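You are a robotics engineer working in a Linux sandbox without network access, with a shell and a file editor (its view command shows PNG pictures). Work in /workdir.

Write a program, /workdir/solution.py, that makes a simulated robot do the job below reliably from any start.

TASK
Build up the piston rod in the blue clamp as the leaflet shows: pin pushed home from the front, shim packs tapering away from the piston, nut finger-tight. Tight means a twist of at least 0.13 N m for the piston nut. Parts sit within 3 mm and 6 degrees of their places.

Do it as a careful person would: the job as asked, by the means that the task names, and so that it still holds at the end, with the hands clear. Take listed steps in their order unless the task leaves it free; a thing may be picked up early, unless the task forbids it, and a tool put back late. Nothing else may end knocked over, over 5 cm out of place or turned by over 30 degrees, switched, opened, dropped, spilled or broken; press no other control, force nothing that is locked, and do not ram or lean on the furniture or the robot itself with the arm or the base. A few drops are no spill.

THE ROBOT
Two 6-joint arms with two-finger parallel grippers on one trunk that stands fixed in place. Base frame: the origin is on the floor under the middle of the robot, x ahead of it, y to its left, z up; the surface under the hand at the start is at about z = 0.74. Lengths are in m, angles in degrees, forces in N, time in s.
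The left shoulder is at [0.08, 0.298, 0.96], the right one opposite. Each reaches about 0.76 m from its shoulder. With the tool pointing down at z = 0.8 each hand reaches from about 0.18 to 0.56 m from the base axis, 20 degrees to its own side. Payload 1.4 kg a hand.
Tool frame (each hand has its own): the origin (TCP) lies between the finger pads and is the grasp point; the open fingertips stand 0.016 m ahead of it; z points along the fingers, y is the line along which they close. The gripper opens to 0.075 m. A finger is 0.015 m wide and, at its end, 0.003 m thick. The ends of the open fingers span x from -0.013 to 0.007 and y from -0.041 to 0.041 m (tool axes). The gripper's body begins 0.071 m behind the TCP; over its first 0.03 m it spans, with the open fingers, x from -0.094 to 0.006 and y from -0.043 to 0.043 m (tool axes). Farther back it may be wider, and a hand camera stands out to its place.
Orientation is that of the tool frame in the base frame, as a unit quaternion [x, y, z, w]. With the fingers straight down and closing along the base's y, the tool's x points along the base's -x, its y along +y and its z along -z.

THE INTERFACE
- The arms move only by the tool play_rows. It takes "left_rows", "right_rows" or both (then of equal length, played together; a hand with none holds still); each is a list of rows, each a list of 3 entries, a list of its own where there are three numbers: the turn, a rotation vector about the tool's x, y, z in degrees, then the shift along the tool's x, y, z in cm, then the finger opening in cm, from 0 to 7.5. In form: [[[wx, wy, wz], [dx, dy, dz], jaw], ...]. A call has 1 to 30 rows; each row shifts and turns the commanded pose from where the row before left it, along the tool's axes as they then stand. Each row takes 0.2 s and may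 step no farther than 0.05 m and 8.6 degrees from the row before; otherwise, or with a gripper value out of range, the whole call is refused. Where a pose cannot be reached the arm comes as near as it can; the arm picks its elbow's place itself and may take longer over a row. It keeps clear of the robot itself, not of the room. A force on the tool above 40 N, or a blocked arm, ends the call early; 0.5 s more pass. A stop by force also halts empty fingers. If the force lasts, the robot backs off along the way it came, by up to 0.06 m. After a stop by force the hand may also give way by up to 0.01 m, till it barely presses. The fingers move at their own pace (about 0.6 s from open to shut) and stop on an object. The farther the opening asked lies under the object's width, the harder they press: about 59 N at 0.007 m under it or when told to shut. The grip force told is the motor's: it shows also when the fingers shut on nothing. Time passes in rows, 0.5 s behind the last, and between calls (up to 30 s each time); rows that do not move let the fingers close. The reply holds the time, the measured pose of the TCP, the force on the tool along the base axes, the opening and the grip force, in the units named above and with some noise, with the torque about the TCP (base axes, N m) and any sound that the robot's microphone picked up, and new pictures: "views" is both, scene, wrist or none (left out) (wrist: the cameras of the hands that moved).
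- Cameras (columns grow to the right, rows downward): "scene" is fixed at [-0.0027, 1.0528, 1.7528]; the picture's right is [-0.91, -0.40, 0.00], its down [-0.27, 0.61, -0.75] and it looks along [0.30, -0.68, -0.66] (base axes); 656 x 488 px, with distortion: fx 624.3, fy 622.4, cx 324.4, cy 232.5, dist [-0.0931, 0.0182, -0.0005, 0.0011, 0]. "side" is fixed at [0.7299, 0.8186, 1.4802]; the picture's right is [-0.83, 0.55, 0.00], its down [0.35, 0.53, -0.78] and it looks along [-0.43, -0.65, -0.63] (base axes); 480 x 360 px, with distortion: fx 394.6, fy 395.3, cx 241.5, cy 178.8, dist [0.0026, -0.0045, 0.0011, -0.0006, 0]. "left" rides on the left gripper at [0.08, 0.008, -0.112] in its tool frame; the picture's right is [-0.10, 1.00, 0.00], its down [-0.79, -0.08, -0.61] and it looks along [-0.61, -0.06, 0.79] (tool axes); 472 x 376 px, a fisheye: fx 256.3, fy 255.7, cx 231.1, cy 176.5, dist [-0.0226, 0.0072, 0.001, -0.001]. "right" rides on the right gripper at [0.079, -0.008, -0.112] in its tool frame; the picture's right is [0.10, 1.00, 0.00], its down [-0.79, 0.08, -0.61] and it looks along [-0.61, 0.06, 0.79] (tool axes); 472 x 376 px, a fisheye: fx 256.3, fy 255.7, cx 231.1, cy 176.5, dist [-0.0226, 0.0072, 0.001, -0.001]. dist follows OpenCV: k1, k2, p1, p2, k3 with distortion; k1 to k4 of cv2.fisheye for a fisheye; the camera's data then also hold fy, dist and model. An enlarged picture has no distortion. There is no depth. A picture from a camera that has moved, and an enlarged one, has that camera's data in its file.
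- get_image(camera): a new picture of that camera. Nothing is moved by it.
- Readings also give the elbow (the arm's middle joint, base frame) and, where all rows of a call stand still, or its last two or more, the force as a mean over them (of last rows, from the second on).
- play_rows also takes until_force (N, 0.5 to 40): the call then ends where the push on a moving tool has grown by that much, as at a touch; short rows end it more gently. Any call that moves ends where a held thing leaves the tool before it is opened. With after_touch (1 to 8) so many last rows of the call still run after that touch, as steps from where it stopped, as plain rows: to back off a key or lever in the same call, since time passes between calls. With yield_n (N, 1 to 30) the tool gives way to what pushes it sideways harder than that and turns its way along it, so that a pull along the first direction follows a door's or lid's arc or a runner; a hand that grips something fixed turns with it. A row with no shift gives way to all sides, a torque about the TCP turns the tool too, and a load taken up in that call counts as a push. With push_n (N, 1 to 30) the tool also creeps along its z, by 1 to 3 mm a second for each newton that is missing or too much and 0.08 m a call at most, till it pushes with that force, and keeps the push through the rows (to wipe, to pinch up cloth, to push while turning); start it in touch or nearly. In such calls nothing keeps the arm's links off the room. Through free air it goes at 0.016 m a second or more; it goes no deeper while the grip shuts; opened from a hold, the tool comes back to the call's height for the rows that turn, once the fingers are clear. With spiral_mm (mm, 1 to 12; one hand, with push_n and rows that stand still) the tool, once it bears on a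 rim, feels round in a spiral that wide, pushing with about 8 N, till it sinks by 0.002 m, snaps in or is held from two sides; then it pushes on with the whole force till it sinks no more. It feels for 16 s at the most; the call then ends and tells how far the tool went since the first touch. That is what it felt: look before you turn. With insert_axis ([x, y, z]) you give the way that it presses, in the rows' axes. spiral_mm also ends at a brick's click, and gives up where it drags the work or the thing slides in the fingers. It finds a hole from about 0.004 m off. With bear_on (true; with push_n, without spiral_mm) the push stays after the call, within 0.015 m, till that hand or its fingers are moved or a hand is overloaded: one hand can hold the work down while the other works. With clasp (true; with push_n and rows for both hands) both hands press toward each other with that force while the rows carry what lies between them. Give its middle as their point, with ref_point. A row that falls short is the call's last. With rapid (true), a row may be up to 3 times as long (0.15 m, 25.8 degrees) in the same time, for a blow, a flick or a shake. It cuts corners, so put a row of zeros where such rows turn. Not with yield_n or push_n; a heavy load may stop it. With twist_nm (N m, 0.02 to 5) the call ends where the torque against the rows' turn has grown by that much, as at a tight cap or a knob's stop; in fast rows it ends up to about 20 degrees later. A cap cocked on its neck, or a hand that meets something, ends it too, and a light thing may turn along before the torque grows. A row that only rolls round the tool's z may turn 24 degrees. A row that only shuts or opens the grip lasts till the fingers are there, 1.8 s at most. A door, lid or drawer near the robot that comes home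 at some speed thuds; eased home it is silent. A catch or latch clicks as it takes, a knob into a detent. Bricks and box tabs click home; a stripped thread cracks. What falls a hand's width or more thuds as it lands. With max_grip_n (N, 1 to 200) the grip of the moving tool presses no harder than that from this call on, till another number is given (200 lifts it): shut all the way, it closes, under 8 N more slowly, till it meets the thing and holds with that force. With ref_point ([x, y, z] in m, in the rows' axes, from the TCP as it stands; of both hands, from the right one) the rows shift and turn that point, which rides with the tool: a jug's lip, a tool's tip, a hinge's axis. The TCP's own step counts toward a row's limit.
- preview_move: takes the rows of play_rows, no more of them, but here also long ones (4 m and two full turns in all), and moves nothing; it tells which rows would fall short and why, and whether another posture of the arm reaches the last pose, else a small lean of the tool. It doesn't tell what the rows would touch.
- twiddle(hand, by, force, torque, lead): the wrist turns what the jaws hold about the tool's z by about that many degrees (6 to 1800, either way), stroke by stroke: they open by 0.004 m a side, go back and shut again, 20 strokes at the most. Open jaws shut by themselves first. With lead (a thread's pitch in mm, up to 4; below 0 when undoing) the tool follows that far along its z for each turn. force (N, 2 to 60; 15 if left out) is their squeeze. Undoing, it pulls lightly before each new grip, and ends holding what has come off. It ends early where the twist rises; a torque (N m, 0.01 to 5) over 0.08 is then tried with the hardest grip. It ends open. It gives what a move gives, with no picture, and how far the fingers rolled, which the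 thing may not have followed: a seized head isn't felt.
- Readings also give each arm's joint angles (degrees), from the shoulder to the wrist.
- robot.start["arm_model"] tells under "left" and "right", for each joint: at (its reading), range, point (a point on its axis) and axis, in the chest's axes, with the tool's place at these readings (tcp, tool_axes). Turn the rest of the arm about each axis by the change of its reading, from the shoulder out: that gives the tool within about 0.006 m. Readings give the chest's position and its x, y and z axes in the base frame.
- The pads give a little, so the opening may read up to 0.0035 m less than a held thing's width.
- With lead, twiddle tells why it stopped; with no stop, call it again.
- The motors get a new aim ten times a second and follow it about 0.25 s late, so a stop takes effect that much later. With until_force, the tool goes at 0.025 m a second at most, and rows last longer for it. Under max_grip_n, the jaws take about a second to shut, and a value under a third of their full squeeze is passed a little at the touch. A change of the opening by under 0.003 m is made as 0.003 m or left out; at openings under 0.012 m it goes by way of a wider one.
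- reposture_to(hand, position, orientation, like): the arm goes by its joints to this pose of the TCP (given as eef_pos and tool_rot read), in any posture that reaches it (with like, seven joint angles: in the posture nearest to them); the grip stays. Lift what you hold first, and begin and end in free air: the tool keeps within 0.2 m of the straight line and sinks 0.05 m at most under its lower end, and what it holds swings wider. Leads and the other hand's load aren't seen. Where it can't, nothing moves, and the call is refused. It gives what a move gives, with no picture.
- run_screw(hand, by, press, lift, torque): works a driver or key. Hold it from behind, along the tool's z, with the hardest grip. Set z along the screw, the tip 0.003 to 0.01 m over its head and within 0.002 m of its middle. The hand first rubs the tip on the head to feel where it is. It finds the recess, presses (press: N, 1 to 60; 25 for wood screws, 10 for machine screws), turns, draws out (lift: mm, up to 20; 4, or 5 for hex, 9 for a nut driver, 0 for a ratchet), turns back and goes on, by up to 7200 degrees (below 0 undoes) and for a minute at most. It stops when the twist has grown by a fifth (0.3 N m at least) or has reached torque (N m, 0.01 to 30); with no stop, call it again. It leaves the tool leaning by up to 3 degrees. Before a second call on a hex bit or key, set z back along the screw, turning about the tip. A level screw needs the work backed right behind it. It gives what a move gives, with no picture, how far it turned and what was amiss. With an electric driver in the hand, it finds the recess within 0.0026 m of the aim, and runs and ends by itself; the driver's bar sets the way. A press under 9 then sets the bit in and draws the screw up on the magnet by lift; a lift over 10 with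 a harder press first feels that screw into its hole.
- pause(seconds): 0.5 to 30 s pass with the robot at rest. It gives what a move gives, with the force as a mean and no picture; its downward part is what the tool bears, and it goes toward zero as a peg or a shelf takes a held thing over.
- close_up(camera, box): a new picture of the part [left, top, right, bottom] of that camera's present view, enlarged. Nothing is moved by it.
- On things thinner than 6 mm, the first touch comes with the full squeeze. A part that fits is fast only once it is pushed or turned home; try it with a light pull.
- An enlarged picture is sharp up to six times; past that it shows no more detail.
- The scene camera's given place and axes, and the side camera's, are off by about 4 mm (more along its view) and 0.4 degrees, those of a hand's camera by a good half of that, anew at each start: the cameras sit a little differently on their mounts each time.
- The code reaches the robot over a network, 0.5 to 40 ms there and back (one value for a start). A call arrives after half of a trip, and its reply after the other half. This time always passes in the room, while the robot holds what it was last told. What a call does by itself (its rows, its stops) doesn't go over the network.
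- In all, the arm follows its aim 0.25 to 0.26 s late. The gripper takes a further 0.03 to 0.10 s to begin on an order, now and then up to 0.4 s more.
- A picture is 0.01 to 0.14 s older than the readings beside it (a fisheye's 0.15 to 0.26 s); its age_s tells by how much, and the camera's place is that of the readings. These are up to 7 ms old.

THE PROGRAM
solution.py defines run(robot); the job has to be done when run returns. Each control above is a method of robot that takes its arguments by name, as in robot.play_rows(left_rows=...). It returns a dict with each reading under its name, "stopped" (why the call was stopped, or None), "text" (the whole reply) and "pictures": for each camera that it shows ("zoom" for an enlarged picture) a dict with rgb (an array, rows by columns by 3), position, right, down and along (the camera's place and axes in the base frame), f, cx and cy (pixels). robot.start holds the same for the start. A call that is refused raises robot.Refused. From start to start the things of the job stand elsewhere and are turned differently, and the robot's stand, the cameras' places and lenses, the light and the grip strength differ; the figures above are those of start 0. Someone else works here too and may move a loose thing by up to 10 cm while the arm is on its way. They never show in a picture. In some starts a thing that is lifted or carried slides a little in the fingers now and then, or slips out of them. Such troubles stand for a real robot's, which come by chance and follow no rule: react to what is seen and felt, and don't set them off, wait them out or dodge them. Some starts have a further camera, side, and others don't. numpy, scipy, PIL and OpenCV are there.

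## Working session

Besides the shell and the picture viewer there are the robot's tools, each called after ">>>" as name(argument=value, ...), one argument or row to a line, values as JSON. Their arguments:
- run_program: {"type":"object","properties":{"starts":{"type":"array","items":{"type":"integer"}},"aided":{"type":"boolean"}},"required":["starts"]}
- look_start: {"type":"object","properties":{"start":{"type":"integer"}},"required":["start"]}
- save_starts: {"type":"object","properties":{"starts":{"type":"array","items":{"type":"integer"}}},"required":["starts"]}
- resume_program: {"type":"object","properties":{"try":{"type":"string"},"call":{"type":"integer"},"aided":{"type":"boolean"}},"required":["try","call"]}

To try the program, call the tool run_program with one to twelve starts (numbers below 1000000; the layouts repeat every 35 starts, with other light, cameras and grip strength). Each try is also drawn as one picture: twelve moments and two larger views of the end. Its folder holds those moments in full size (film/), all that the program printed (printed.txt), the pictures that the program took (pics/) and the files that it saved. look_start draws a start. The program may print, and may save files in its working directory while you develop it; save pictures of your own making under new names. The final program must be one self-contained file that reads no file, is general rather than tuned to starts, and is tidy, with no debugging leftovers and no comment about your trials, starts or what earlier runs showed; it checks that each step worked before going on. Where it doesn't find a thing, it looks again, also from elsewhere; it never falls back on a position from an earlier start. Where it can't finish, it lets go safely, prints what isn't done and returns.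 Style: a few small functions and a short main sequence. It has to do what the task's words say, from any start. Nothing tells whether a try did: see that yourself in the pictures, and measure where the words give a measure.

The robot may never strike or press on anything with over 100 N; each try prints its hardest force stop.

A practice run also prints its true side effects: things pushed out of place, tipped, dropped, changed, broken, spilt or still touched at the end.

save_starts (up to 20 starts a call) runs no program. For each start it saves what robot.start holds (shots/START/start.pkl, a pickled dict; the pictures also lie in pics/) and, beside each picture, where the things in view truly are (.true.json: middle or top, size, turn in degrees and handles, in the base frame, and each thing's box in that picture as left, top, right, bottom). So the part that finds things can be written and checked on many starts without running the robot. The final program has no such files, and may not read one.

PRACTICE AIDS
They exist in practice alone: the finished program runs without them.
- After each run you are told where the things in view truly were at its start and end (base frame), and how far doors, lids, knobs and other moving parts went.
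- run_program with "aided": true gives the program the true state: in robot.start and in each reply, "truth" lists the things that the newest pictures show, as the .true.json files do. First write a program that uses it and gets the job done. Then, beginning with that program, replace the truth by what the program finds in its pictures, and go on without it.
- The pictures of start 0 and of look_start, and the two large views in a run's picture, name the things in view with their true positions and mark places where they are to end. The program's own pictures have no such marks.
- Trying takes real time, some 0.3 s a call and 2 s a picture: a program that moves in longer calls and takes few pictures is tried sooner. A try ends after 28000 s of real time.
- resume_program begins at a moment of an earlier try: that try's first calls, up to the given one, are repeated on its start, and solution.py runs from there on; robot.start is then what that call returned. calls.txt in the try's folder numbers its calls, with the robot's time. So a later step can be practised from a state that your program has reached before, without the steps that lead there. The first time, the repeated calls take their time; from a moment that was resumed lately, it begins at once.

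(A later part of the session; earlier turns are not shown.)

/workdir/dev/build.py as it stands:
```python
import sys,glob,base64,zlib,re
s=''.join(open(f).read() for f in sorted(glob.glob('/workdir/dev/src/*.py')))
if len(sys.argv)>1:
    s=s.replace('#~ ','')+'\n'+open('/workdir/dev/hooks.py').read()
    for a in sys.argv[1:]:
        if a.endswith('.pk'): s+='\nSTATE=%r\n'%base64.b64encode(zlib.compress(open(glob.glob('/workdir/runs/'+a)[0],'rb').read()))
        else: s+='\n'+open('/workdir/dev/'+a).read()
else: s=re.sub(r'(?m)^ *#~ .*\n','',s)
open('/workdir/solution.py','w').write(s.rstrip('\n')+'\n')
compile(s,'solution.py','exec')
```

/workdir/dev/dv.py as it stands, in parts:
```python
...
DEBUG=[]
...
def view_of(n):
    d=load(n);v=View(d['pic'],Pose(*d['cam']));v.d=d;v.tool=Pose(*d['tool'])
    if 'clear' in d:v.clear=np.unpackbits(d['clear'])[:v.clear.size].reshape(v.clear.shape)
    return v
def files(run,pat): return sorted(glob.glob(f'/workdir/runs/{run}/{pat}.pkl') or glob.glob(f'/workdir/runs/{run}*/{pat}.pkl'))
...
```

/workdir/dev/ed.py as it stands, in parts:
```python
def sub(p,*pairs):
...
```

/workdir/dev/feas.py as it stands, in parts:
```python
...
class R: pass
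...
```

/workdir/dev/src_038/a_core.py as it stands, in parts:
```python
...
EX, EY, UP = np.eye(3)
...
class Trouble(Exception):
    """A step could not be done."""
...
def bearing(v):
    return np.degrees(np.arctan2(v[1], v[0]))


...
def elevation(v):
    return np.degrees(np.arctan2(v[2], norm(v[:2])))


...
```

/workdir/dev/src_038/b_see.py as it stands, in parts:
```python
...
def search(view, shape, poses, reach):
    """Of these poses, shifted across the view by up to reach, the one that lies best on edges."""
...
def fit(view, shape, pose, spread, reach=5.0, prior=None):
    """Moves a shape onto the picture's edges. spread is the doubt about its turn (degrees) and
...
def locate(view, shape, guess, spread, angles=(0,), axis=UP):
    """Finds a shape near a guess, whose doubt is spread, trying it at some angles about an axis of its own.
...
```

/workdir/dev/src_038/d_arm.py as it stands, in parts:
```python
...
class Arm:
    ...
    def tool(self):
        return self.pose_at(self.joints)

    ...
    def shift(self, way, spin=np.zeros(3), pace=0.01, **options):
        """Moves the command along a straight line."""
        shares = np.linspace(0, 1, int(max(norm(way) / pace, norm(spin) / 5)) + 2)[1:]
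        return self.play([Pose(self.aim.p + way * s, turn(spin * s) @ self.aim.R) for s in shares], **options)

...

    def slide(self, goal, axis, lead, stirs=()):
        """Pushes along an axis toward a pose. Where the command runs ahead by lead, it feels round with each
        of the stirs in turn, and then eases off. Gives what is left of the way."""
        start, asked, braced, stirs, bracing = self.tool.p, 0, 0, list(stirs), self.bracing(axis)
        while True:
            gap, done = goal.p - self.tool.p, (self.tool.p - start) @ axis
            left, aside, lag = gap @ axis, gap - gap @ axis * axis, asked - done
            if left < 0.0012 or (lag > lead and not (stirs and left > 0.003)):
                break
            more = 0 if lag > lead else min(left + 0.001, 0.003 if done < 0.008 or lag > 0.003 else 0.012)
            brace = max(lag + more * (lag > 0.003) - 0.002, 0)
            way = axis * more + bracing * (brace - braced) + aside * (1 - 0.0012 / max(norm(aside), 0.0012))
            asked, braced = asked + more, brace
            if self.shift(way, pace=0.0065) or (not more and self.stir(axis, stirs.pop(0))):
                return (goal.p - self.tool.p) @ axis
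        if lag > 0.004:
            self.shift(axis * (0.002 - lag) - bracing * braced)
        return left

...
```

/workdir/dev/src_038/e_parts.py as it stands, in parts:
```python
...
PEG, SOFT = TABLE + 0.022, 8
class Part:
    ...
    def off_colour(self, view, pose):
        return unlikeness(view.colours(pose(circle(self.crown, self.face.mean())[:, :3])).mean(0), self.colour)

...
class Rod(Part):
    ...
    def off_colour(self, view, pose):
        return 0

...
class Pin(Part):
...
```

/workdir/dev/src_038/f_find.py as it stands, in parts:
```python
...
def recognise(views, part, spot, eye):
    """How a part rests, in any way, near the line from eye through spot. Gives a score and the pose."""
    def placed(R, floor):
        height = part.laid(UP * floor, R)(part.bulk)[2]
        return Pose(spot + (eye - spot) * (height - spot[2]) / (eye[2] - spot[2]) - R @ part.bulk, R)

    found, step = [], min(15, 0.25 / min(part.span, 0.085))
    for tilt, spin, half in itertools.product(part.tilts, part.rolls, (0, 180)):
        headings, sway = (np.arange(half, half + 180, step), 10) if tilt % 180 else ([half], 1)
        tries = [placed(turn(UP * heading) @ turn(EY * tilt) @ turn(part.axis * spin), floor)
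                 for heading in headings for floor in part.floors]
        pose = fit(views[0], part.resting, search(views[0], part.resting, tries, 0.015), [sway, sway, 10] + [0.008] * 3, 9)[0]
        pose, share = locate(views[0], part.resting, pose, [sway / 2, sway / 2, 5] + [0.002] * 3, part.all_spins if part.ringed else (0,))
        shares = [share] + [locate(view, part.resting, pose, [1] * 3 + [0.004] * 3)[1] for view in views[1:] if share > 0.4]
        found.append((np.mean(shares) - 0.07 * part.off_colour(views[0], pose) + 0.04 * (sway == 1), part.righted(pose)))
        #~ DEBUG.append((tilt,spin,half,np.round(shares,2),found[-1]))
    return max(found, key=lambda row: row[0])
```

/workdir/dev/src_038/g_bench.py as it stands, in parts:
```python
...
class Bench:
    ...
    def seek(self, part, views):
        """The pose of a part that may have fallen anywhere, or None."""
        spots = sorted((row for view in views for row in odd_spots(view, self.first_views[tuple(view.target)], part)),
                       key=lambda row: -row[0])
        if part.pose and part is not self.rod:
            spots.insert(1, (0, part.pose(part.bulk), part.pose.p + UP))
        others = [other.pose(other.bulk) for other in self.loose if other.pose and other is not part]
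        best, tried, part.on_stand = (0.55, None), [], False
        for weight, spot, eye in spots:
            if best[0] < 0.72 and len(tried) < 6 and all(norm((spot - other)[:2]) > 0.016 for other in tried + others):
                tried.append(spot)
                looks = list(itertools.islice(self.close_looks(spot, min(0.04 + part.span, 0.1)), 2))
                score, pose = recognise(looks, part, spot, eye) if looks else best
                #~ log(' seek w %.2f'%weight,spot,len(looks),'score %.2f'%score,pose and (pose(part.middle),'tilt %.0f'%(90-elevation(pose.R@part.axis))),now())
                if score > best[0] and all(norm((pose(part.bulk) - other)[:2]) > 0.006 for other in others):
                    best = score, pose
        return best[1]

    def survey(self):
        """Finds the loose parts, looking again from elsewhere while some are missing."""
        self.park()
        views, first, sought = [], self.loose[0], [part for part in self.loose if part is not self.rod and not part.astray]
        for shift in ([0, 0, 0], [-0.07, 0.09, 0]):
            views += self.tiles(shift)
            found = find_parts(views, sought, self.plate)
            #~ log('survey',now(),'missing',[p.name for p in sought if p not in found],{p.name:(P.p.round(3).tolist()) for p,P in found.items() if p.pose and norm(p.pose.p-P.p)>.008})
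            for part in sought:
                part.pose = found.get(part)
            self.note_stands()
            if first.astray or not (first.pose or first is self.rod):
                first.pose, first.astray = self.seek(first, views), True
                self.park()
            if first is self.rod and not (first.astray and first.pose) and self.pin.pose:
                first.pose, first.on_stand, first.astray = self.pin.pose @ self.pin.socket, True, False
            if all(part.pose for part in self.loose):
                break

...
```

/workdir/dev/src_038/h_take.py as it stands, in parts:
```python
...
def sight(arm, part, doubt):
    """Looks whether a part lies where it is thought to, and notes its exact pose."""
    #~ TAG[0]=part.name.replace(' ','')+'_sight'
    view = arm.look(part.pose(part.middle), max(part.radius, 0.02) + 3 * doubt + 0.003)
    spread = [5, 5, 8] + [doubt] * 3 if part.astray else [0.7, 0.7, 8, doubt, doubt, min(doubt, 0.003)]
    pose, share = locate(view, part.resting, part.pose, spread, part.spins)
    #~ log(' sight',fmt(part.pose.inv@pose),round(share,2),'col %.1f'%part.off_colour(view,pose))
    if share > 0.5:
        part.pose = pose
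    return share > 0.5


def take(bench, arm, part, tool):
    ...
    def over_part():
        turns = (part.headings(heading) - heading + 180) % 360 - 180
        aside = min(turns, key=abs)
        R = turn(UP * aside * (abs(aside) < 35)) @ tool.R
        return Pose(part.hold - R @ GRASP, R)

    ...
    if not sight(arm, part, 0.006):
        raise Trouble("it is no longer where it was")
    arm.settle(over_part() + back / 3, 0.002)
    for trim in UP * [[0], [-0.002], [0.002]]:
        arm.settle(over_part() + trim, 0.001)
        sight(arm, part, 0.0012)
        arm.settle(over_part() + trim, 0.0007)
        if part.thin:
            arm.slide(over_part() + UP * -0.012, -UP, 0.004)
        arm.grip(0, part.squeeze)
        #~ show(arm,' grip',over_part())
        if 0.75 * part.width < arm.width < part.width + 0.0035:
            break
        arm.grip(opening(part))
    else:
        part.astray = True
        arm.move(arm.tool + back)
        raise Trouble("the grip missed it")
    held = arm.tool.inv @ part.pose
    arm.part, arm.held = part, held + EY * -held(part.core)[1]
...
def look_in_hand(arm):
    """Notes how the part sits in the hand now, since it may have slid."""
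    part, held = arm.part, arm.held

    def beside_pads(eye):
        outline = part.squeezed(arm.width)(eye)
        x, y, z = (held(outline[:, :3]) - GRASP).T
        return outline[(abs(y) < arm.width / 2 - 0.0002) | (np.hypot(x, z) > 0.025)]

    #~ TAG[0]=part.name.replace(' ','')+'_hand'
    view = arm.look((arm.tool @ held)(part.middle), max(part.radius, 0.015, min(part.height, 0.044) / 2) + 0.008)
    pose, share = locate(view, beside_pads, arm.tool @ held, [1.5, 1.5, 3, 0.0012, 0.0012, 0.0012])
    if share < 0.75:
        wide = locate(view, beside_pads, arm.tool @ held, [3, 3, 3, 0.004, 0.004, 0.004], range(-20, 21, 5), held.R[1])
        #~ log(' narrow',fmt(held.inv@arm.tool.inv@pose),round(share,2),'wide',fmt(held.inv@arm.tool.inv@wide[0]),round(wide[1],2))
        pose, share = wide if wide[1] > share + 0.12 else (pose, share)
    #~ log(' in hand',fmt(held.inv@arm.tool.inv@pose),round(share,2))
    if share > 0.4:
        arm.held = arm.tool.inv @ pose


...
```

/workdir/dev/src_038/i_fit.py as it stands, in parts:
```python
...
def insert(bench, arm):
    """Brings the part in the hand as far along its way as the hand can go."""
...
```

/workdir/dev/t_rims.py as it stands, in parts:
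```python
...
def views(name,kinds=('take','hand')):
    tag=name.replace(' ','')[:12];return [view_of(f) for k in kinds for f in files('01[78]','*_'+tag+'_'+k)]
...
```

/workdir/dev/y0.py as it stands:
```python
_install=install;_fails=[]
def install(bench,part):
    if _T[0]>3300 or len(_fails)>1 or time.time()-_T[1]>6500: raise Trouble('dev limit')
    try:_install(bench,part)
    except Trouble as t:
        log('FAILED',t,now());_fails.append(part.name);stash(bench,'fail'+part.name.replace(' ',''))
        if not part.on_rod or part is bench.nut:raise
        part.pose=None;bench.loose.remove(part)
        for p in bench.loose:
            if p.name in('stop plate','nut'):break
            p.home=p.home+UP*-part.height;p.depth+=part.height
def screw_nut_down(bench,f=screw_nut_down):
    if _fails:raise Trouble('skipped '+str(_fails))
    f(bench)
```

```bash
cd /workdir/dev; python3 - <<'E'
from ed import sub
sub('d_arm.py',
('''    def slide(self, goal, axis, lead, stirs=()):
        """Pushes along an axis toward a pose. Where the command runs ahead by lead, it feels round with each
        of the stirs in turn, and then eases off. Gives what is left of the way."""''',
'''    def slide(self, goal, axis, lead, stirs=(), press=0.0):
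        """Pushes along an axis toward a pose. Where the command runs ahead by lead, it feels round with each
        of the stirs in turn, and then eases off but for press. Gives what is left of the way."""'''),
('''        if lag > 0.004:
            self.shift(axis * (0.002 - lag) - bracing * braced)''','''        if lag > 0.004 + press:
            self.shift(axis * (0.002 + press - lag) + bracing * (press - braced))'''))
sub('h_take.py',
('''    if share > 0.5:
        part.pose = pose
    return share > 0.5''','''    seen = share - 0.04 * part.off_colour(view, pose) > 0.5
    if seen:
        part.pose = pose
    return seen'''),
('arm.slide(over_part() + UP * -0.012, -UP, 0.004)','arm.slide(over_part() + UP * -0.014, -UP, 0.010, press=0.007)'),
('if 0.75 * part.width < arm.width < part.width + 0.0035:','if -0.001 < part.width - arm.width < (0.007 if part.squeeze <= SOFT else 0.003):'),
('''    if share > 0.4:
        arm.held = arm.tool.inv @ pose
''','''    if share < 0.4:
        raise Trouble("it sits askew in the fingers")
    arm.held = arm.tool.inv @ pose
'''))
sub('g_bench.py',
('if all(part.pose for part in self.loose):','if all(part.pose for part in (self.loose if first is self.rod else [first])):'),
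('score, pose = recognise(looks, part, spot, eye) if looks else best','score, pose = recognise(looks, part, spot, eye)'))
sub('f_find.py',
('for tilt, spin, half in itertools.product(part.tilts, part.rolls, (0, 180)):','for view, tilt, spin, half in itertools.product(views, part.tilts, part.rolls, (0, 180)):'),
('''        pose = fit(views[0], part.resting, search(views[0], part.resting''','''        pose = fit(view, part.resting, search(view, part.resting'''),
('pose, share = locate(views[0], part.resting, pose, [sway','pose, share = locate(view, part.resting, pose, [sway'),
('''[locate(view, part.resting, pose, [1] * 3 + [0.004] * 3)[1] for view in views[1:] if share > 0.4]''',
 '''[locate(other, part.resting, pose, [1] * 3 + [0.004] * 3)[1] for other in views if other is not view and share > 0.4]'''),
('part.off_colour(views[0], pose) + 0.04','part.off_colour(view, pose) + 0.04'),
('return max(found, key=lambda row: row[0])','return max(found, key=lambda row: row[0], default=(0, None))'))
E
cat > /tmp/t.py <<'E'
import sys;sys.path.insert(0,'/workdir/dev')
from dv import *
for a,b in (('0221','0224'),('0308','0311'),('0401','0404')):
    vs=[view_of(files('038_start1',n+'_near')[0]) for n in (a,b)];p=Pin();p.on_stand=False
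    DEBUG.clear();t=time.time();s,P=recognise(vs,p,vs[0].d['point'],vs[0].pose.p);print(s,P(p.middle),elevation(P.R[:,0]),bearing(P.R[:,0]),time.time()-t)
    for r in sorted(DEBUG,key=lambda r:-r[4][0])[:3]:print('  ',r[:4],round(r[4][0],2),elevation(r[4][1].R[:,0]).round())
E
python3 /tmp/t.py; cat feas.py
```

```text
0.7657939554164164 [ 0.2698 -0.0959  0.7493] -3.033155661720612 168.61191090065452 10.332252264022827
   (5, 0, 0, array([0.79, 0.79])) 0.77 -3.0
   (25, 0, 0, array([0.8 , 0.65])) 0.69 -11.0
   (5, 0, 180, array([0.61, 0.78])) 0.66 5.0
0.7237926613144718 [ 0.27   -0.0967  0.7498] -2.9619728353260517 170.08990361581223 9.861747980117798
   (5, 0, 0, array([0.72, 0.78])) 0.72 -3.0
   (5, 0, 180, array([0.57, 0.79])) 0.65 3.0
   (25, 0, 0, array([0.73, 0.64])) 0.65 -5.0
0.8206393175749207 [ 0.2715 -0.0957  0.7477] -1.371102681347896 169.2503903448832 10.731939315795898
   (25, 0, 0, array([0.9 , 0.81])) 0.82 -1.0
   (5, 0, 0, array([0.89, 0.77])) 0.8 0.0
   (-20, 0, 0, array([0.83, 0.75])) 0.76 8.0
from t_tiles import *
import json
C=json.load(open('clamps.json'))
class R: pass
def layout(s,shift=np.zeros(3)):
    r=R();r.start=start(s);b=Bench(r);P=places(s);P['nut washer']=P['small black washer']
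    P['rod']=P['pin']@Pin.socket
    b.loose.remove(b.nut);b.clamp=b.clamp+shift
    for p in b.loose:
        p.pose=P[p.name]+shift

    b.note_stands();return b
ln=lambda t:round(-elevation(t.R[:,0]))
def steps(b,p):
    o=''
    for k in range(4):
        d=plan_fit(b,p)
        if d:return o+d[0].name[0]+('%d'%ln(d[2]) if ln(d[2])!=45 else '')
        try:a,tk,put=plan_move(b,p)
        except TypeError:return o+'%s:NONE(%.2f,%.2f)'%(p.name,*p.pose.p[:2])
        o+='[%s %s%d>%d]'%(p.name if not k else '',a.name[0],ln(tk),ln(put));L=put@tk.inv@p.pose;p.on_stand=False;p.pose=toppled(p,L)
    return o+'LOOP'
if __name__=='__main__':
  for s in map(int,sys.argv[1:]):
    b=layout(s,np.array([-.008,0,0]));out=[];t=time.time()
    for p in list(b.loose):
        out.append(steps(b,p));b.note_fitted(p)
    print(s,b.clamp.p[:2],' '.join(out),'t %.0f'%(time.time()-t),flush=True)
```

```bash
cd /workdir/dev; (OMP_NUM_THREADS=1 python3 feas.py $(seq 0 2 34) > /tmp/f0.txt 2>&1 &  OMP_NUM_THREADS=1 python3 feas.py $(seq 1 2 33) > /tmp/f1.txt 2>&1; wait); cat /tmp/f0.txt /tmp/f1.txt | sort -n
```

```text
0 [0.464 0.073] l57 l38 l r l l r r l l r r r l r l r40 l t 3
1 [ 0.425 -0.062] r57 l19 l l r l l l l r r r40 r l l l r40 l t 5
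2 [0.518 0.133] l57 l38 l l r53 l l l l l r50 l r50 l l l r50 l t 4
3 [0.47  0.046] l57 l38 l l l r l l l r r r40 l l r l r l t 5
4 [ 0.431 -0.032] r57 l22 r r l r l l50 r r r r40 r r r l r l t 5
5 [ 0.422 -0.02 ] l57 l17 r r l r l l r50 l r r40 r r r l r l t 6
6 [0.38  0.031] l57 l19 l l r l l l r [spring collar l-35>-35]l r r l r l l r l t 14
7 [0.428 0.082] l57 l22 r l40 l l l l r l r r l r r l r r40 t 5
8 [ 0.476 -0.032] l57 l38 r r r r r r r l r r40 r r r l r r t 3
9 [0.425 0.022] l57 l22 r r r50 l l l l r r r40 r r r l r l t 7
10 [0.557 0.028] l57 l38 r l l l l r l l r r r l r l r r t 3
11 [ 0.452 -0.026] l57 l22 r l l l r l l r r r r l r l r l t 4
12 [ 0.422 -0.017] l57 l19 r l r r r r r r r r40 r r r l r l t 4
13 [0.425 0.079] l57 l22 r l r [seal head l-25>-25]l r l r r r r l r r l r l t 11
14 [0.512 0.043] l57 l38 l l l l l l l50 l r r40 l l l l r l t 3
15 [0.371 0.082] l57 l19 l r r l r l r l r l l r53 l l l l t 6
16 [0.515 0.088] l57 l38 r [bump rubber r55>45]r l l l l r spring collar:NONE(0.78,0.35) r r r l r l r r t 9
17 [0.47  0.133] l57 l38 l l l l l l l l r l40 l r r l r l t 4
18 [0.419 0.028] l57 l17 l r l l l l l r l40 l40 l r l l r l t 5
19 [0.368 0.127] l57 l17 l r l l r l r l l r40 l l l40 l r l t 6
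20 [0.365 0.079] l57 l19 l [bump rubber l-25>-25]l r l [rod seal l-25>-25]l l l l l l40 l l r l r l t 20
21 [ 0.527 -0.02 ] l57 l38 r l l l l r l l r r40 r l r l r40 l t 3
22 [ 0.419 -0.086] r57 l22 r l r l l l r r r r r r r40 l r l t 6
23 [0.419 0.016] l57 l17 l r l l l l l r40 r r40 l r r l r l t 4
24 [ 0.479 -0.035] l57 l38 r l l l l r l r r r r l r l r40 r t 4
25 [0.479 0.124] l57 l38 l l l l l r l l r r l l l l r l t 3
26 [0.464 0.067] l57 l38 l l r l r l r l l l l l r l r l t 4
27 [0.476 0.028] l57 l38 r l l r r r l r r r r r r l r l t 3
28 [0.479 0.025] l57 l38 l l r r l r r l r r40 r r l l r l t 3
29 [0.515 0.148] l57 l38 l l l l l l l l l40 l40 l l l40 l l l t 4
30 [0.521 0.13 ] l57 l38 l l l l l l l l r50 l50 r50 l l l r50 l t 5
31 [ 0.419 -0.02 ] l57 l17 r r r40 l r l l r r r40 r r r l r l t 4
32 [0.413 0.025] l57 l19 l l40 r l r l l l r l l r l l r l t 5
33 [ 0.467 -0.014] l57 l38 r l l l l l r l r r r r r l r r t 4
34 [0.476 0.133] l57 l38 r l l l l l r r r r l r l l r l t 3
```

```bash
cd /workdir/dev; python3 build.py y0.py; cd ..; du -sh runs; df -h /workdir | tail -1
```

```text
4.6G	runs
/dev/vda        252G  6.1G   76G   8% /
```

>>> run_program(
  starts=[33,34,35,36,37,38,39,40,41,42,43,44],
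)

```text
start 33: the program ran to its end; ended at 1245 s after 1171 calls; force stops 0; side effects: none; picture: runs/039_start33/film.png
truly, at the start (base frame, m): eyed piston rod middle [0.523, 0.347, 0.852], turned -89.0 degrees; clamp pin middle [0.526, 0.247, 0.772], turned -89.0 degrees; bump washer middle [0.589, -0.177, 0.763], turned -89.0 degrees; bump rubber middle [0.594, -0.011, 0.755], turned 156.0 degrees; end cover middle [0.334, -0.049, 0.746], turned 157.0 degrees; seal head middle [0.32, 0.36, 0.751], turned -14.0 degrees; rod seal middle [0.379, 0.305, 0.744], turned 4.0 degrees; seal keeper middle [0.446, -0.251, 0.763], turned -89.0 degrees; top-out spring middle [0.625, -0.106, 0.755], turned 90.0 degrees; spring collar middle [0.488, 0.097, 0.744], turned 123.0 degrees; stop plate middle [0.519, -0.322, 0.764], turned -89.0 degrees; small shim pack middle [0.59, -0.249, 0.763], turned -89.0 degrees; large shim pack middle [0.447, -0.323, 0.763], turned -89.0 degrees; banded piston middle [0.334, 0.108, 0.747], turned 176.0 degrees; large shim pack middle [0.518, -0.25, 0.763], turned -89.0 degrees; medium shim pack middle [0.445, -0.179, 0.763], turned -89.0 degrees
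truly, at the end (base frame, m): eyed piston rod middle [0.48, -0.02, 0.876], turned -92.0 degrees; clamp pin middle [0.468, -0.02, 0.788], turned -89.0 degrees; bump washer middle [0.48, -0.02, 0.811], turned -80.0 degrees; bump rubber middle [0.48, -0.02, 0.828], turned 121.0 degrees; end cover middle [0.48, -0.02, 0.849], turned 170.0 degrees; seal head middle [0.48, -0.02, 0.866], turned -97.0 degrees; rod seal middle [0.48, -0.02, 0.877], turned -37.0 degrees; seal keeper middle [0.48, -0.02, 0.883], turned -54.0 degrees; top-out spring middle [0.479, -0.02, 0.899], turned 103.0 degrees; spring collar middle [0.48, -0.02, 0.919], turned 117.0 degrees; stop plate middle [0.48, -0.02, 0.936], turned -55.0 degrees; small shim pack middle [0.48, -0.02, 0.939], turned -94.0 degrees; large shim pack middle [0.48, -0.02, 0.941], turned -55.0 degrees; banded piston middle [0.48, -0.02, 0.949], turned 150.0 degrees; large shim pack middle [0.48, -0.02, 0.957], turned -85.0 degrees; medium shim pack middle [0.48, -0.02, 0.959], turned -79.0 degrees

start 34: the program ran to its end; ended at 1196 s after 1147 calls; force stops 0; side effects: none; picture: runs/039_start34/film.png
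truly, at the start (base frame, m): eyed piston rod middle [0.561, 0.485, 0.852], turned -105.0 degrees; clamp pin middle [0.536, 0.388, 0.772], turned -105.0 degrees; bump washer middle [0.597, -0.041, 0.763], turned -103.0 degrees; bump rubber middle [0.606, 0.256, 0.755], turned -15.0 degrees; end cover middle [0.374, 0.544, 0.746], turned -122.0 degrees; seal head middle [0.414, 0.417, 0.751], turned 53.0 degrees; rod seal middle [0.379, 0.072, 0.744], turned 35.0 degrees; seal keeper middle [0.44, -0.079, 0.763], turned -103.0 degrees; top-out spring middle [0.328, 0.303, 0.755], turned -56.0 degrees; spring collar middle [0.329, 0.173, 0.744], turned 49.0 degrees; stop plate middle [0.494, -0.165, 0.764], turned -103.0 degrees; small shim pack middle [0.581, -0.112, 0.763], turned -103.0 degrees; large shim pack middle [0.424, -0.149, 0.763], turned -103.0 degrees; banded piston middle [0.34, 0.244, 0.747], turned -96.0 degrees; large shim pack middle [0.511, -0.095, 0.763], turned -103.0 degrees; medium shim pack middle [0.457, -0.009, 0.763], turned -103.0 degrees
truly, at the end (base frame, m): eyed piston rod middle [0.48, 0.13, 0.876], turned -92.0 degrees; clamp pin middle [0.469, 0.13, 0.788], turned -89.0 degrees; bump washer middle [0.48, 0.13, 0.811], turned -89.0 degrees; bump rubber middle [0.48, 0.13, 0.828], turned -35.0 degrees; end cover middle [0.48, 0.13, 0.849], turned 176.0 degrees; seal head middle [0.48, 0.13, 0.866], turned 15.0 degrees; rod seal middle [0.48, 0.13, 0.877], turned 47.0 degrees; seal keeper middle [0.48, 0.13, 0.883], turned -82.0 degrees; top-out spring middle [0.479, 0.13, 0.899], turned -80.0 degrees; spring collar middle [0.48, 0.13, 0.919], turned 31.0 degrees; stop plate middle [0.48, 0.13, 0.936], turned -75.0 degrees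; small shim pack middle [0.48, 0.13, 0.939], turned -83.0 degrees; large shim pack middle [0.48, 0.13, 0.941], turned -82.0 degrees; banded piston middle [0.48, 0.13, 0.949], turned -116.0 degrees; large shim pack middle [0.48, 0.13, 0.957], turned -73.0 degrees; medium shim pack middle [0.48, 0.13, 0.959], turned -90.0 degrees

start 35: the program ran to its end; ended at 2259 s after 1629 calls; force stops 0; side effects: none; picture: runs/039_start35/film.png
truly, at the start (base frame, m): eyed piston rod middle [0.516, 0.453, 0.852], turned -101.0 degrees; clamp pin middle [0.497, 0.355, 0.772], turned -101.0 degrees; bump washer middle [0.486, -0.106, 0.763], turned -54.0 degrees; bump rubber middle [0.287, 0.233, 0.755], turned -47.0 degrees; end cover middle [0.366, 0.159, 0.746], turned 50.0 degrees; seal head middle [0.673, 0.283, 0.751], turned 22.0 degrees; rod seal middle [0.314, 0.071, 0.744], turned -46.0 degrees; seal keeper middle [0.411, -0.249, 0.763], turned -54.0 degrees; top-out spring middle [0.327, 0.471, 0.755], turned 113.0 degrees; spring collar middle [0.311, 0.351, 0.744], turned -98.0 degrees; stop plate middle [0.512, -0.265, 0.764], turned -54.0 degrees; small shim pack middle [0.528, -0.164, 0.763], turned -54.0 degrees; large shim pack middle [0.454, -0.307, 0.763], turned -54.0 degrees; banded piston middle [0.388, 0.3, 0.747], turned 71.0 degrees; large shim pack middle [0.47, -0.206, 0.763], turned -54.0 degrees; medium shim pack middle [0.369, -0.19, 0.763], turned -54.0 degrees
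truly, at the end (base frame, m): eyed piston rod middle [0.48, 0.08, 0.876], turned -92.0 degrees; clamp pin middle [0.469, 0.08, 0.788], turned -89.0 degrees; bump washer middle [0.48, 0.08, 0.811], turned -38.0 degrees; bump rubber middle [0.48, 0.08, 0.828], turned -83.0 degrees; end cover middle [0.48, 0.08, 0.849], turned 46.0 degrees; seal head middle [0.48, 0.08, 0.866], turned -1.0 degrees; rod seal middle [0.48, 0.08, 0.877], turned -61.0 degrees; seal keeper middle [0.48, 0.08, 0.883], turned -23.0 degrees; top-out spring middle [0.479, 0.08, 0.899], turned 10.0 degrees; spring collar middle [0.48, 0.08, 0.919], turned -178.0 degrees; stop plate middle [0.48, 0.08, 0.936], turned -15.0 degrees; small shim pack middle [0.48, 0.08, 0.939], turned -49.0 degrees; large shim pack middle [0.48, 0.08, 0.941], turned 6.0 degrees; banded piston middle [0.48, 0.08, 0.949], turned 42.0 degrees; large shim pack middle [0.48, 0.08, 0.957], turned -26.0 degrees; medium shim pack middle [0.48, 0.08, 0.959], turned -23.0 degrees

start 36: the program ran to its end; ended at 1174 s after 1070 calls; force stops 0; side effects: none; picture: runs/039_start36/film.png
truly, at the start (base frame, m): eyed piston rod middle [0.471, 0.256, 0.852], turned -91.0 degrees; clamp pin middle [0.471, 0.155, 0.772], turned -91.0 degrees; bump washer middle [0.421, -0.219, 0.763], turned -84.0 degrees; bump rubber middle [0.403, 0.407, 0.755], turned -39.0 degrees; end cover middle [0.262, 0.028, 0.746], turned -64.0 degrees; seal head middle [0.234, 0.396, 0.751], turned 117.0 degrees; rod seal middle [0.324, -0.117, 0.744], turned -105.0 degrees; seal keeper middle [0.285, -0.305, 0.763], turned -84.0 degrees; top-out spring middle [0.541, -0.049, 0.755], turned -131.0 degrees;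 spring collar middle [0.329, 0.117, 0.744], turned -11.0 degrees; stop plate middle [0.364, -0.369, 0.764], turned -84.0 degrees; small shim pack middle [0.428, -0.29, 0.763], turned -84.0 degrees; large shim pack middle [0.292, -0.377, 0.763], turned -84.0 degrees; banded piston middle [0.37, 0.209, 0.747], turned -121.0 degrees; large shim pack middle [0.356, -0.298, 0.763], turned -84.0 degrees; medium shim pack middle [0.277, -0.233, 0.763], turned -84.0 degrees
truly, at the end (base frame, m): eyed piston rod middle [0.43, -0.07, 0.876], turned -92.0 degrees; clamp pin middle [0.418, -0.07, 0.788], turned -91.0 degrees; bump washer middle [0.43, -0.07, 0.811], turned -76.0 degrees; bump rubber middle [0.43, -0.07, 0.828], turned -34.0 degrees; end cover middle [0.43, -0.07, 0.849], turned -113.0 degrees; seal head middle [0.43, -0.07, 0.866], turned -11.0 degrees; rod seal middle [0.43, -0.07, 0.877], turned -94.0 degrees; seal keeper middle [0.43, -0.07, 0.883], turned -61.0 degrees; top-out spring middle [0.43, -0.071, 0.899], turned -123.0 degrees; spring collar middle [0.43, -0.07, 0.919], turned -38.0 degrees; stop plate middle [0.43, -0.07, 0.936], turned -29.0 degrees; small shim pack middle [0.43, -0.07, 0.939], turned -35.0 degrees; large shim pack middle [0.43, -0.07, 0.941], turned 6.0 degrees; banded piston middle [0.43, -0.07, 0.949], turned -141.0 degrees; large shim pack middle [0.43, -0.07, 0.957], turned -66.0 degrees; medium shim pack middle [0.43, -0.07, 0.959], turned -52.0 degrees

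start 37: the program ran to its end; ended at 1367 s after 1272 calls; force stops 5, the hardest at 40 N; side effects: none; picture: runs/039_start37/film.png
truly, at the start (base frame, m): eyed piston rod middle [0.518, 0.403, 0.852], turned -63.0 degrees; clamp pin middle [0.565, 0.314, 0.772], turned -63.0 degrees; bump washer middle [0.489, -0.062, 0.763], turned -59.0 degrees; bump rubber middle [0.431, 0.615, 0.755], turned -116.0 degrees; end cover middle [0.688, -0.028, 0.746], turned -53.0 degrees; seal head middle [0.695, 0.521, 0.751], turned -83.0 degrees; rod seal middle [0.354, 0.241, 0.744], turned 15.0 degrees; seal keeper middle [0.402, -0.198, 0.763], turned -59.0 degrees; top-out spring middle [0.368, 0.163, 0.755], turned -54.0 degrees; spring collar middle [0.464, 0.514, 0.744], turned 58.0 degrees; stop plate middle [0.5, -0.223, 0.764], turned -59.0 degrees; small shim pack middle [0.526, -0.124, 0.763], turned -59.0 degrees; large shim pack middle [0.438, -0.26, 0.763], turned -59.0 degrees; banded piston middle [0.374, 0.363, 0.747], turned -86.0 degrees; large shim pack middle [0.464, -0.161, 0.763], turned -59.0 degrees; medium shim pack middle [0.365, -0.136, 0.763], turned -59.0 degrees
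truly, at the end (base frame, m): eyed piston rod middle [0.53, 0.13, 0.876], turned -92.0 degrees; clamp pin middle [0.519, 0.13, 0.788], turned -90.0 degrees; bump washer middle [0.53, 0.13, 0.811], turned -40.0 degrees; bump rubber middle [0.53, 0.13, 0.828], turned 180.0 degrees; end cover middle [0.53, 0.13, 0.849], turned 17.0 degrees; seal head middle [0.53, 0.13, 0.866], turned -104.0 degrees; rod seal middle [0.53, 0.13, 0.877], turned 3.0 degrees; seal keeper middle [0.53, 0.13, 0.883], turned -54.0 degrees; top-out spring middle [0.529, 0.13, 0.899], turned -50.0 degrees; spring collar middle [0.53, 0.13, 0.919], turned 6.0 degrees; stop plate middle [0.53, 0.13, 0.936], turned -19.0 degrees; small shim pack middle [0.53, 0.13, 0.939], turned -49.0 degrees; large shim pack middle [0.53, 0.13, 0.941], turned -35.0 degrees; banded piston middle [0.53, 0.13, 0.949], turned -121.0 degrees; large shim pack middle [0.53, 0.13, 0.957], turned -51.0 degrees; medium shim pack middle [0.53, 0.13, 0.959], turned -26.0 degrees

start 38: the program ran to its end; ended at 1120 s after 1072 calls; force stops 0; side effects: none; picture: runs/039_start38/film.png
truly, at the start (base frame, m): eyed piston rod middle [0.494, 0.343, 0.852], turned -77.0 degrees; clamp pin middle [0.517, 0.246, 0.772], turned -77.0 degrees; bump washer middle [0.575, -0.139, 0.763], turned -96.0 degrees; bump rubber middle [0.333, -0.079, 0.755], turned 69.0 degrees; end cover middle [0.492, 0.139, 0.746], turned -72.0 degrees; seal head middle [0.322, 0.117, 0.751], turned 56.0 degrees; rod seal middle [0.337, 0.047, 0.744], turned -3.0 degrees; seal keeper middle [0.425, -0.196, 0.763], turned -96.0 degrees; top-out spring middle [0.608, 0.239, 0.755], turned -88.0 degrees; spring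 collar middle [0.32, 0.313, 0.744], turned 179.0 degrees; stop plate middle [0.489, -0.275, 0.764], turned -96.0 degrees; small shim pack middle [0.568, -0.211, 0.763], turned -96.0 degrees; large shim pack middle [0.417, -0.267, 0.763], turned -96.0 degrees; banded piston middle [0.385, 0.276, 0.747], turned 91.0 degrees; large shim pack middle [0.496, -0.203, 0.763], turned -96.0 degrees; medium shim pack middle [0.432, -0.124, 0.763], turned -96.0 degrees
truly, at the end (base frame, m): eyed piston rod middle [0.48, 0.03, 0.876], turned -92.0 degrees; clamp pin middle [0.467, 0.03, 0.788], turned -89.0 degrees; bump washer middle [0.48, 0.03, 0.811], turned -76.0 degrees; bump rubber middle [0.48, 0.03, 0.828], turned 85.0 degrees; end cover middle [0.48, 0.03, 0.849], turned -45.0 degrees; seal head middle [0.48, 0.03, 0.866], turned 25.0 degrees; rod seal middle [0.48, 0.03, 0.877], turned 4.0 degrees; seal keeper middle [0.48, 0.03, 0.883], turned -76.0 degrees; top-out spring middle [0.481, 0.03, 0.899], turned -101.0 degrees; spring collar middle [0.48, 0.03, 0.919], turned 148.0 degrees; stop plate middle [0.48, 0.03, 0.936], turned -82.0 degrees; small shim pack middle [0.48, 0.03, 0.939], turned -78.0 degrees; large shim pack middle [0.48, 0.03, 0.941], turned -72.0 degrees; banded piston middle [0.48, 0.03, 0.949], turned 60.0 degrees; large shim pack middle [0.48, 0.03, 0.957], turned -82.0 degrees; medium shim pack middle [0.48, 0.03, 0.959], turned -82.0 degrees

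start 39: the program ran to its end; ended at 1908 s after 1457 calls; force stops 0; side effects: none; picture: runs/039_start39/film.png
truly, at the start (base frame, m): eyed piston rod middle [0.438, 0.285, 0.852], turned -64.0 degrees; clamp pin middle [0.482, 0.196, 0.772], turned -64.0 degrees; bump washer middle [0.471, -0.26, 0.763], turned -94.0 degrees; bump rubber middle [0.284, -0.02, 0.755], turned -143.0 degrees; end cover middle [0.39, -0.164, 0.746], turned -178.0 degrees; seal head middle [0.257, 0.079, 0.751], turned -104.0 degrees; rod seal middle [0.318, -0.075, 0.744], turned -173.0 degrees; seal keeper middle [0.322, -0.322, 0.763], turned -94.0 degrees; top-out spring middle [0.266, 0.159, 0.755], turned -9.0 degrees; spring collar middle [0.247, 0.277, 0.744], turned 176.0 degrees; stop plate middle [0.389, -0.399, 0.764], turned -94.0 degrees; small shim pack middle [0.466, -0.332, 0.763], turned -94.0 degrees; large shim pack middle [0.317, -0.394, 0.763], turned -94.0 degrees; banded piston middle [0.331, 0.157, 0.747], turned -99.0 degrees; large shim pack middle [0.394, -0.327, 0.763], turned -94.0 degrees; medium shim pack middle [0.327, -0.251, 0.763], turned -94.0 degrees
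truly, at the end (base frame, m): eyed piston rod middle [0.43, -0.02, 0.876], turned -90.0 degrees; clamp pin middle [0.419, -0.02, 0.788], turned -90.0 degrees; bump washer middle [0.431, -0.02, 0.811], turned -31.0 degrees; bump rubber middle [0.431, -0.02, 0.828], turned 177.0 degrees; end cover middle [0.43, -0.02, 0.849], turned -165.0 degrees; seal head middle [0.43, -0.02, 0.866], turned -81.0 degrees; rod seal middle [0.43, -0.02, 0.877], turned -155.0 degrees; seal keeper middle [0.43, -0.02, 0.883], turned -77.0 degrees; top-out spring middle [0.484, 0.222, 0.761], turned -12.0 degrees; spring collar middle [0.43, -0.02, 0.889], turned 110.0 degrees; stop plate middle [0.43, -0.02, 0.936], turned -18.0 degrees; small shim pack middle [0.43, -0.02, 0.939], turned -19.0 degrees; large shim pack middle [0.43, -0.02, 0.941], turned -14.0 degrees; banded piston middle [0.43, -0.02, 0.949], turned -123.0 degrees; large shim pack middle [0.43, -0.02, 0.957], turned -31.0 degrees; medium shim pack middle [0.43, -0.02, 0.959], turned -70.0 degrees
Not done: skipped ['spring'] | still loose: nothing

start 40: the program ran to its end; ended at 1203 s after 1082 calls; force stops 0; side effects: none; picture: runs/039_start40/film.png
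truly, at the start (base frame, m): eyed piston rod middle [0.505, 0.316, 0.852], turned -113.0 degrees; clamp pin middle [0.467, 0.223, 0.772], turned -113.0 degrees; bump washer middle [0.53, -0.226, 0.763], turned -94.0 degrees; bump rubber middle [0.314, 0.185, 0.755], turned 88.0 degrees; end cover middle [0.568, 0.003, 0.746], turned 74.0 degrees; seal head middle [0.253, 0.248, 0.751], turned -97.0 degrees; rod seal middle [0.303, -0.057, 0.744], turned -81.0 degrees; seal keeper middle [0.382, -0.289, 0.763], turned -94.0 degrees; top-out spring middle [0.567, -0.073, 0.755], turned -144.0 degrees; spring collar middle [0.456, 0.442, 0.744], turned 69.0 degrees; stop plate middle [0.449, -0.365, 0.764], turned -94.0 degrees; small shim pack middle [0.525, -0.298, 0.763], turned -94.0 degrees; large shim pack middle [0.377, -0.361, 0.763], turned -94.0 degrees; banded piston middle [0.239, 0.132, 0.747], turned -83.0 degrees; large shim pack middle [0.453, -0.293, 0.763], turned -94.0 degrees; medium shim pack middle [0.386, -0.217, 0.763], turned -94.0 degrees
truly, at the end (base frame, m): eyed piston rod middle [0.43, -0.02, 0.876], turned -92.0 degrees; clamp pin middle [0.419, -0.02, 0.788], turned -90.0 degrees; bump washer middle [0.43, -0.02, 0.811], turned -76.0 degrees; bump rubber middle [0.43, -0.02, 0.828], turned 51.0 degrees; end cover middle [0.43, -0.02, 0.849], turned 53.0 degrees; seal head middle [0.43, -0.02, 0.866], turned -163.0 degrees; rod seal middle [0.43, -0.02, 0.877], turned -66.0 degrees; seal keeper middle [0.43, -0.02, 0.883], turned -75.0 degrees; top-out spring middle [0.429, -0.02, 0.899], turned -134.0 degrees; spring collar middle [0.43, -0.02, 0.919], turned 4.0 degrees; stop plate middle [0.43, -0.02, 0.936], turned -29.0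 degrees; small shim pack middle [0.43, -0.02, 0.939], turned -78.0 degrees; large shim pack middle [0.43, -0.02, 0.941], turned -48.0 degrees; banded piston middle [0.43, -0.02, 0.949], turned -136.0 degrees; large shim pack middle [0.43, -0.02, 0.957], turned -82.0 degrees; medium shim pack middle [0.43, -0.02, 0.959], turned -82.0 degrees

start 41: the program ran to its end; ended at 753 s after 489 calls; force stops 0; side effects: none; picture: runs/039_start41/film.png
truly, at the start (base frame, m): eyed piston rod middle [0.487, 0.321, 0.852], turned -127.0 degrees; clamp pin middle [0.428, 0.24, 0.772], turned -127.0 degrees; bump washer middle [0.47, -0.171, 0.763], turned -92.0 degrees; bump rubber middle [0.319, 0.445, 0.755], turned -44.0 degrees; end cover middle [0.496, -0.017, 0.746], turned -77.0 degrees; seal head middle [0.304, 0.133, 0.751], turned 176.0 degrees; rod seal middle [0.214, -0.105, 0.744], turned -73.0 degrees; seal keeper middle [0.323, -0.238, 0.763], turned -92.0 degrees; top-out spring middle [0.263, 0.055, 0.755], turned -77.0 degrees; spring collar middle [0.197, 0.297, 0.744], turned 52.0 degrees; stop plate middle [0.393, -0.313, 0.764], turned -92.0 degrees; small shim pack middle [0.467, -0.243, 0.763], turned -92.0 degrees; large shim pack middle [0.321, -0.31, 0.763], turned -92.0 degrees; banded piston middle [0.303, 0.209, 0.747], turned -120.0 degrees; large shim pack middle [0.395, -0.241, 0.763], turned -92.0 degrees; medium shim pack middle [0.326, -0.166, 0.763], turned -92.0 degrees
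truly, at the end (base frame, m): eyed piston rod middle [0.519, 0.284, 0.768], turned -132.0 degrees; clamp pin middle [0.428, 0.243, 0.772], turned -126.0 degrees; bump washer middle [0.47, -0.171, 0.763], turned -92.0 degrees; bump rubber middle [0.319, 0.445, 0.755], turned -44.0 degrees; end cover middle [0.496, -0.017, 0.746], turned -77.0 degrees; seal head middle [0.304, 0.133, 0.751], turned 176.0 degrees; rod seal middle [0.214, -0.105, 0.744], turned -73.0 degrees; seal keeper middle [0.323, -0.238, 0.763], turned -92.0 degrees; top-out spring middle [0.263, 0.055, 0.755], turned -77.0 degrees; spring collar middle [0.197, 0.297, 0.744], turned 52.0 degrees; stop plate middle [0.393, -0.313, 0.764], turned -92.0 degrees; small shim pack middle [0.467, -0.243, 0.763], turned -92.0 degrees; large shim pack middle [0.321, -0.31, 0.763], turned -92.0 degrees; banded piston middle [0.303, 0.209, 0.747], turned -120.0 degrees; large shim pack middle [0.395, -0.241, 0.763], turned -92.0 degrees; medium shim pack middle [0.326, -0.166, 0.763], turned -92.0 degrees
Not done: rod: it is no longer where it was | still loose: rod, pin, bump washer, bump rubber, end cover, seal head, rod seal, seal keeper, spring, spring collar, stop plate, small blue shims, large blue shims, piston, large silver shims, medium silver shims, small silver shims, nut washer, nut

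start 42: the program ran to its end; ended at 1190 s after 1119 calls; force stops 0; side effects: none; picture: runs/039_start42/film.png
truly, at the start (base frame, m): eyed piston rod middle [0.55, 0.376, 0.852], turned -95.0 degrees; clamp pin middle [0.541, 0.277, 0.772], turned -95.0 degrees; bump washer middle [0.553, -0.17, 0.763], turned -127.0 degrees; bump rubber middle [0.283, 0.446, 0.755], turned 71.0 degrees; end cover middle [0.243, -0.013, 0.746], turned -179.0 degrees; seal head middle [0.443, 0.211, 0.751], turned -19.0 degrees; rod seal middle [0.273, 0.517, 0.744], turned 5.0 degrees; seal keeper middle [0.394, -0.141, 0.763], turned -127.0 degrees; top-out spring middle [0.341, 0.255, 0.755], turned 92.0 degrees; spring collar middle [0.274, 0.379, 0.744], turned 14.0 degrees; stop plate middle [0.408, -0.242, 0.764], turned -127.0 degrees; small shim pack middle [0.509, -0.227, 0.763], turned -127.0 degrees; large shim pack middle [0.351, -0.198, 0.763], turned -127.0 degrees; banded piston middle [0.309, 0.326, 0.747], turned 3.0 degrees; large shim pack middle [0.452, -0.184, 0.763], turned -127.0 degrees; medium shim pack middle [0.438, -0.083, 0.763], turned -127.0 degrees
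truly, at the end (base frame, m): eyed piston rod middle [0.43, 0.08, 0.876], turned -92.0 degrees; clamp pin middle [0.419, 0.08, 0.788], turned -90.0 degrees; bump washer middle [0.43, 0.08, 0.811], turned -99.0 degrees; bump rubber middle [0.43, 0.08, 0.828], turned -24.0 degrees; end cover middle [0.43, 0.08, 0.849], turned 138.0 degrees; seal head middle [0.43, 0.08, 0.866], turned -24.0 degrees; rod seal middle [0.43, 0.08, 0.877], turned -101.0 degrees; seal keeper middle [0.43, 0.08, 0.883], turned -116.0 degrees; top-out spring middle [0.429, 0.08, 0.899], turned 71.0 degrees; spring collar middle [0.43, 0.08, 0.919], turned 28.0 degrees; stop plate middle [0.43, 0.08, 0.936], turned -82.0 degrees; small shim pack middle [0.43, 0.08, 0.939], turned -92.0 degrees; large shim pack middle [0.43, 0.08, 0.941], turned -102.0 degrees; banded piston middle [0.43, 0.08, 0.949], turned -74.0 degrees; large shim pack middle [0.43, 0.08, 0.957], turned -99.0 degrees; medium shim pack middle [0.43, 0.08, 0.959], turned -113.0 degrees

start 43: the program ran to its end; ended at 1209 s after 1106 calls; force stops 0; side effects: none; picture: runs/039_start43/film.png
truly, at the start (base frame, m): eyed piston rod middle [0.496, 0.342, 0.852], turned -61.0 degrees; clamp pin middle [0.546, 0.255, 0.772], turned -61.0 degrees; bump washer middle [0.527, -0.239, 0.763], turned -81.0 degrees; bump rubber middle [0.436, 0.107, 0.755], turned -157.0 degrees; end cover middle [0.372, -0.074, 0.746], turned 87.0 degrees; seal head middle [0.316, 0.047, 0.751], turned -107.0 degrees; rod seal middle [0.598, -0.15, 0.744], turned 13.0 degrees; seal keeper middle [0.397, -0.334, 0.763], turned -81.0 degrees; top-out spring middle [0.627, -0.065, 0.755], turned -112.0 degrees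; spring collar middle [0.273, 0.422, 0.744], turned 126.0 degrees; stop plate middle [0.48, -0.393, 0.764], turned -81.0 degrees; small shim pack middle [0.539, -0.31, 0.763], turned -81.0 degrees; large shim pack middle [0.409, -0.405, 0.763], turned -81.0 degrees; banded piston middle [0.34, 0.145, 0.747], turned 71.0 degrees; large shim pack middle [0.468, -0.322, 0.763], turned -81.0 degrees; medium shim pack middle [0.385, -0.263, 0.763], turned -81.0 degrees
truly, at the end (base frame, m): eyed piston rod middle [0.48, -0.02, 0.876], turned -92.0 degrees; clamp pin middle [0.469, -0.02, 0.788], turned -89.0 degrees; bump washer middle [0.48, -0.02, 0.811], turned -23.0 degrees; bump rubber middle [0.48, -0.02, 0.828], turned 154.0 degrees; end cover middle [0.48, -0.02, 0.849], turned 82.0 degrees; seal head middle [0.48, -0.02, 0.866], turned -128.0 degrees; rod seal middle [0.48, -0.02, 0.877], turned 40.0 degrees; seal keeper middle [0.48, -0.02, 0.883], turned -51.0 degrees; top-out spring middle [0.479, -0.02, 0.899], turned -103.0 degrees; spring collar middle [0.48, -0.02, 0.919], turned 18.0 degrees; stop plate middle [0.48, -0.02, 0.936], turned -24.0 degrees; small shim pack middle [0.48, -0.02, 0.939], turned -26.0 degrees; large shim pack middle [0.48, -0.02, 0.941], turned -30.0 degrees; banded piston middle [0.48, -0.02, 0.949], turned 61.0 degrees; large shim pack middle [0.48, -0.02, 0.957], turned -35.0 degrees; medium shim pack middle [0.48, -0.02, 0.959], turned -59.0 degrees

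start 44: the program ran to its end; ended at 1093 s after 1046 calls; force stops 0; side effects: none; picture: runs/039_start44/film.png
truly, at the start (base frame, m): eyed piston rod middle [0.447, 0.324, 0.852], turned -100.0 degrees; clamp pin middle [0.43, 0.225, 0.772], turned -100.0 degrees; bump washer middle [0.545, -0.182, 0.763], turned -97.0 degrees; bump rubber middle [0.276, 0.237, 0.755], turned 73.0 degrees; end cover middle [0.56, 0.025, 0.746], turned -115.0 degrees; seal head middle [0.482, 0.474, 0.751], turned -50.0 degrees; rod seal middle [0.324, 0.362, 0.744], turned -47.0 degrees; seal keeper middle [0.393, -0.236, 0.763], turned -97.0 degrees; top-out spring middle [0.361, 0.017, 0.755], turned 89.0 degrees; spring collar middle [0.226, 0.093, 0.744], turned 54.0 degrees; stop plate middle [0.456, -0.316, 0.764], turned -97.0 degrees; small shim pack middle [0.536, -0.254, 0.763], turned -97.0 degrees; large shim pack middle [0.384, -0.307, 0.763], turned -97.0 degrees; banded piston middle [0.297, 0.146, 0.747], turned 106.0 degrees; large shim pack middle [0.464, -0.245, 0.763], turned -97.0 degrees; medium shim pack middle [0.402, -0.165, 0.763], turned -97.0 degrees
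truly, at the end (base frame, m): eyed piston rod middle [0.43, 0.03, 0.876], turned -92.0 degrees; clamp pin middle [0.419, 0.03, 0.788], turned -90.0 degrees; bump washer middle [0.43, 0.03, 0.811], turned -80.0 degrees; bump rubber middle [0.43, 0.03, 0.828], turned 36.0 degrees; end cover middle [0.43, 0.03, 0.849], turned -118.0 degrees; seal head middle [0.43, 0.03, 0.866], turned -111.0 degrees; rod seal middle [0.43, 0.03, 0.877], turned -129.0 degrees; seal keeper middle [0.43, 0.03, 0.883], turned -69.0 degrees; top-out spring middle [0.43, 0.031, 0.899], turned 121.0 degrees; spring collar middle [0.43, 0.03, 0.919], turned 5.0 degrees; stop plate middle [0.43, 0.03, 0.936], turned -85.0 degrees; small shim pack middle [0.43, 0.03, 0.939], turned -82.0 degrees; large shim pack middle [0.43, 0.03, 0.941], turned -55.0 degrees; banded piston middle [0.43, 0.03, 0.949], turned 83.0 degrees; large shim pack middle [0.43, 0.03, 0.957], turned -75.0 degrees; medium shim pack middle [0.43, 0.03, 0.959], turned -82.0 degrees
```

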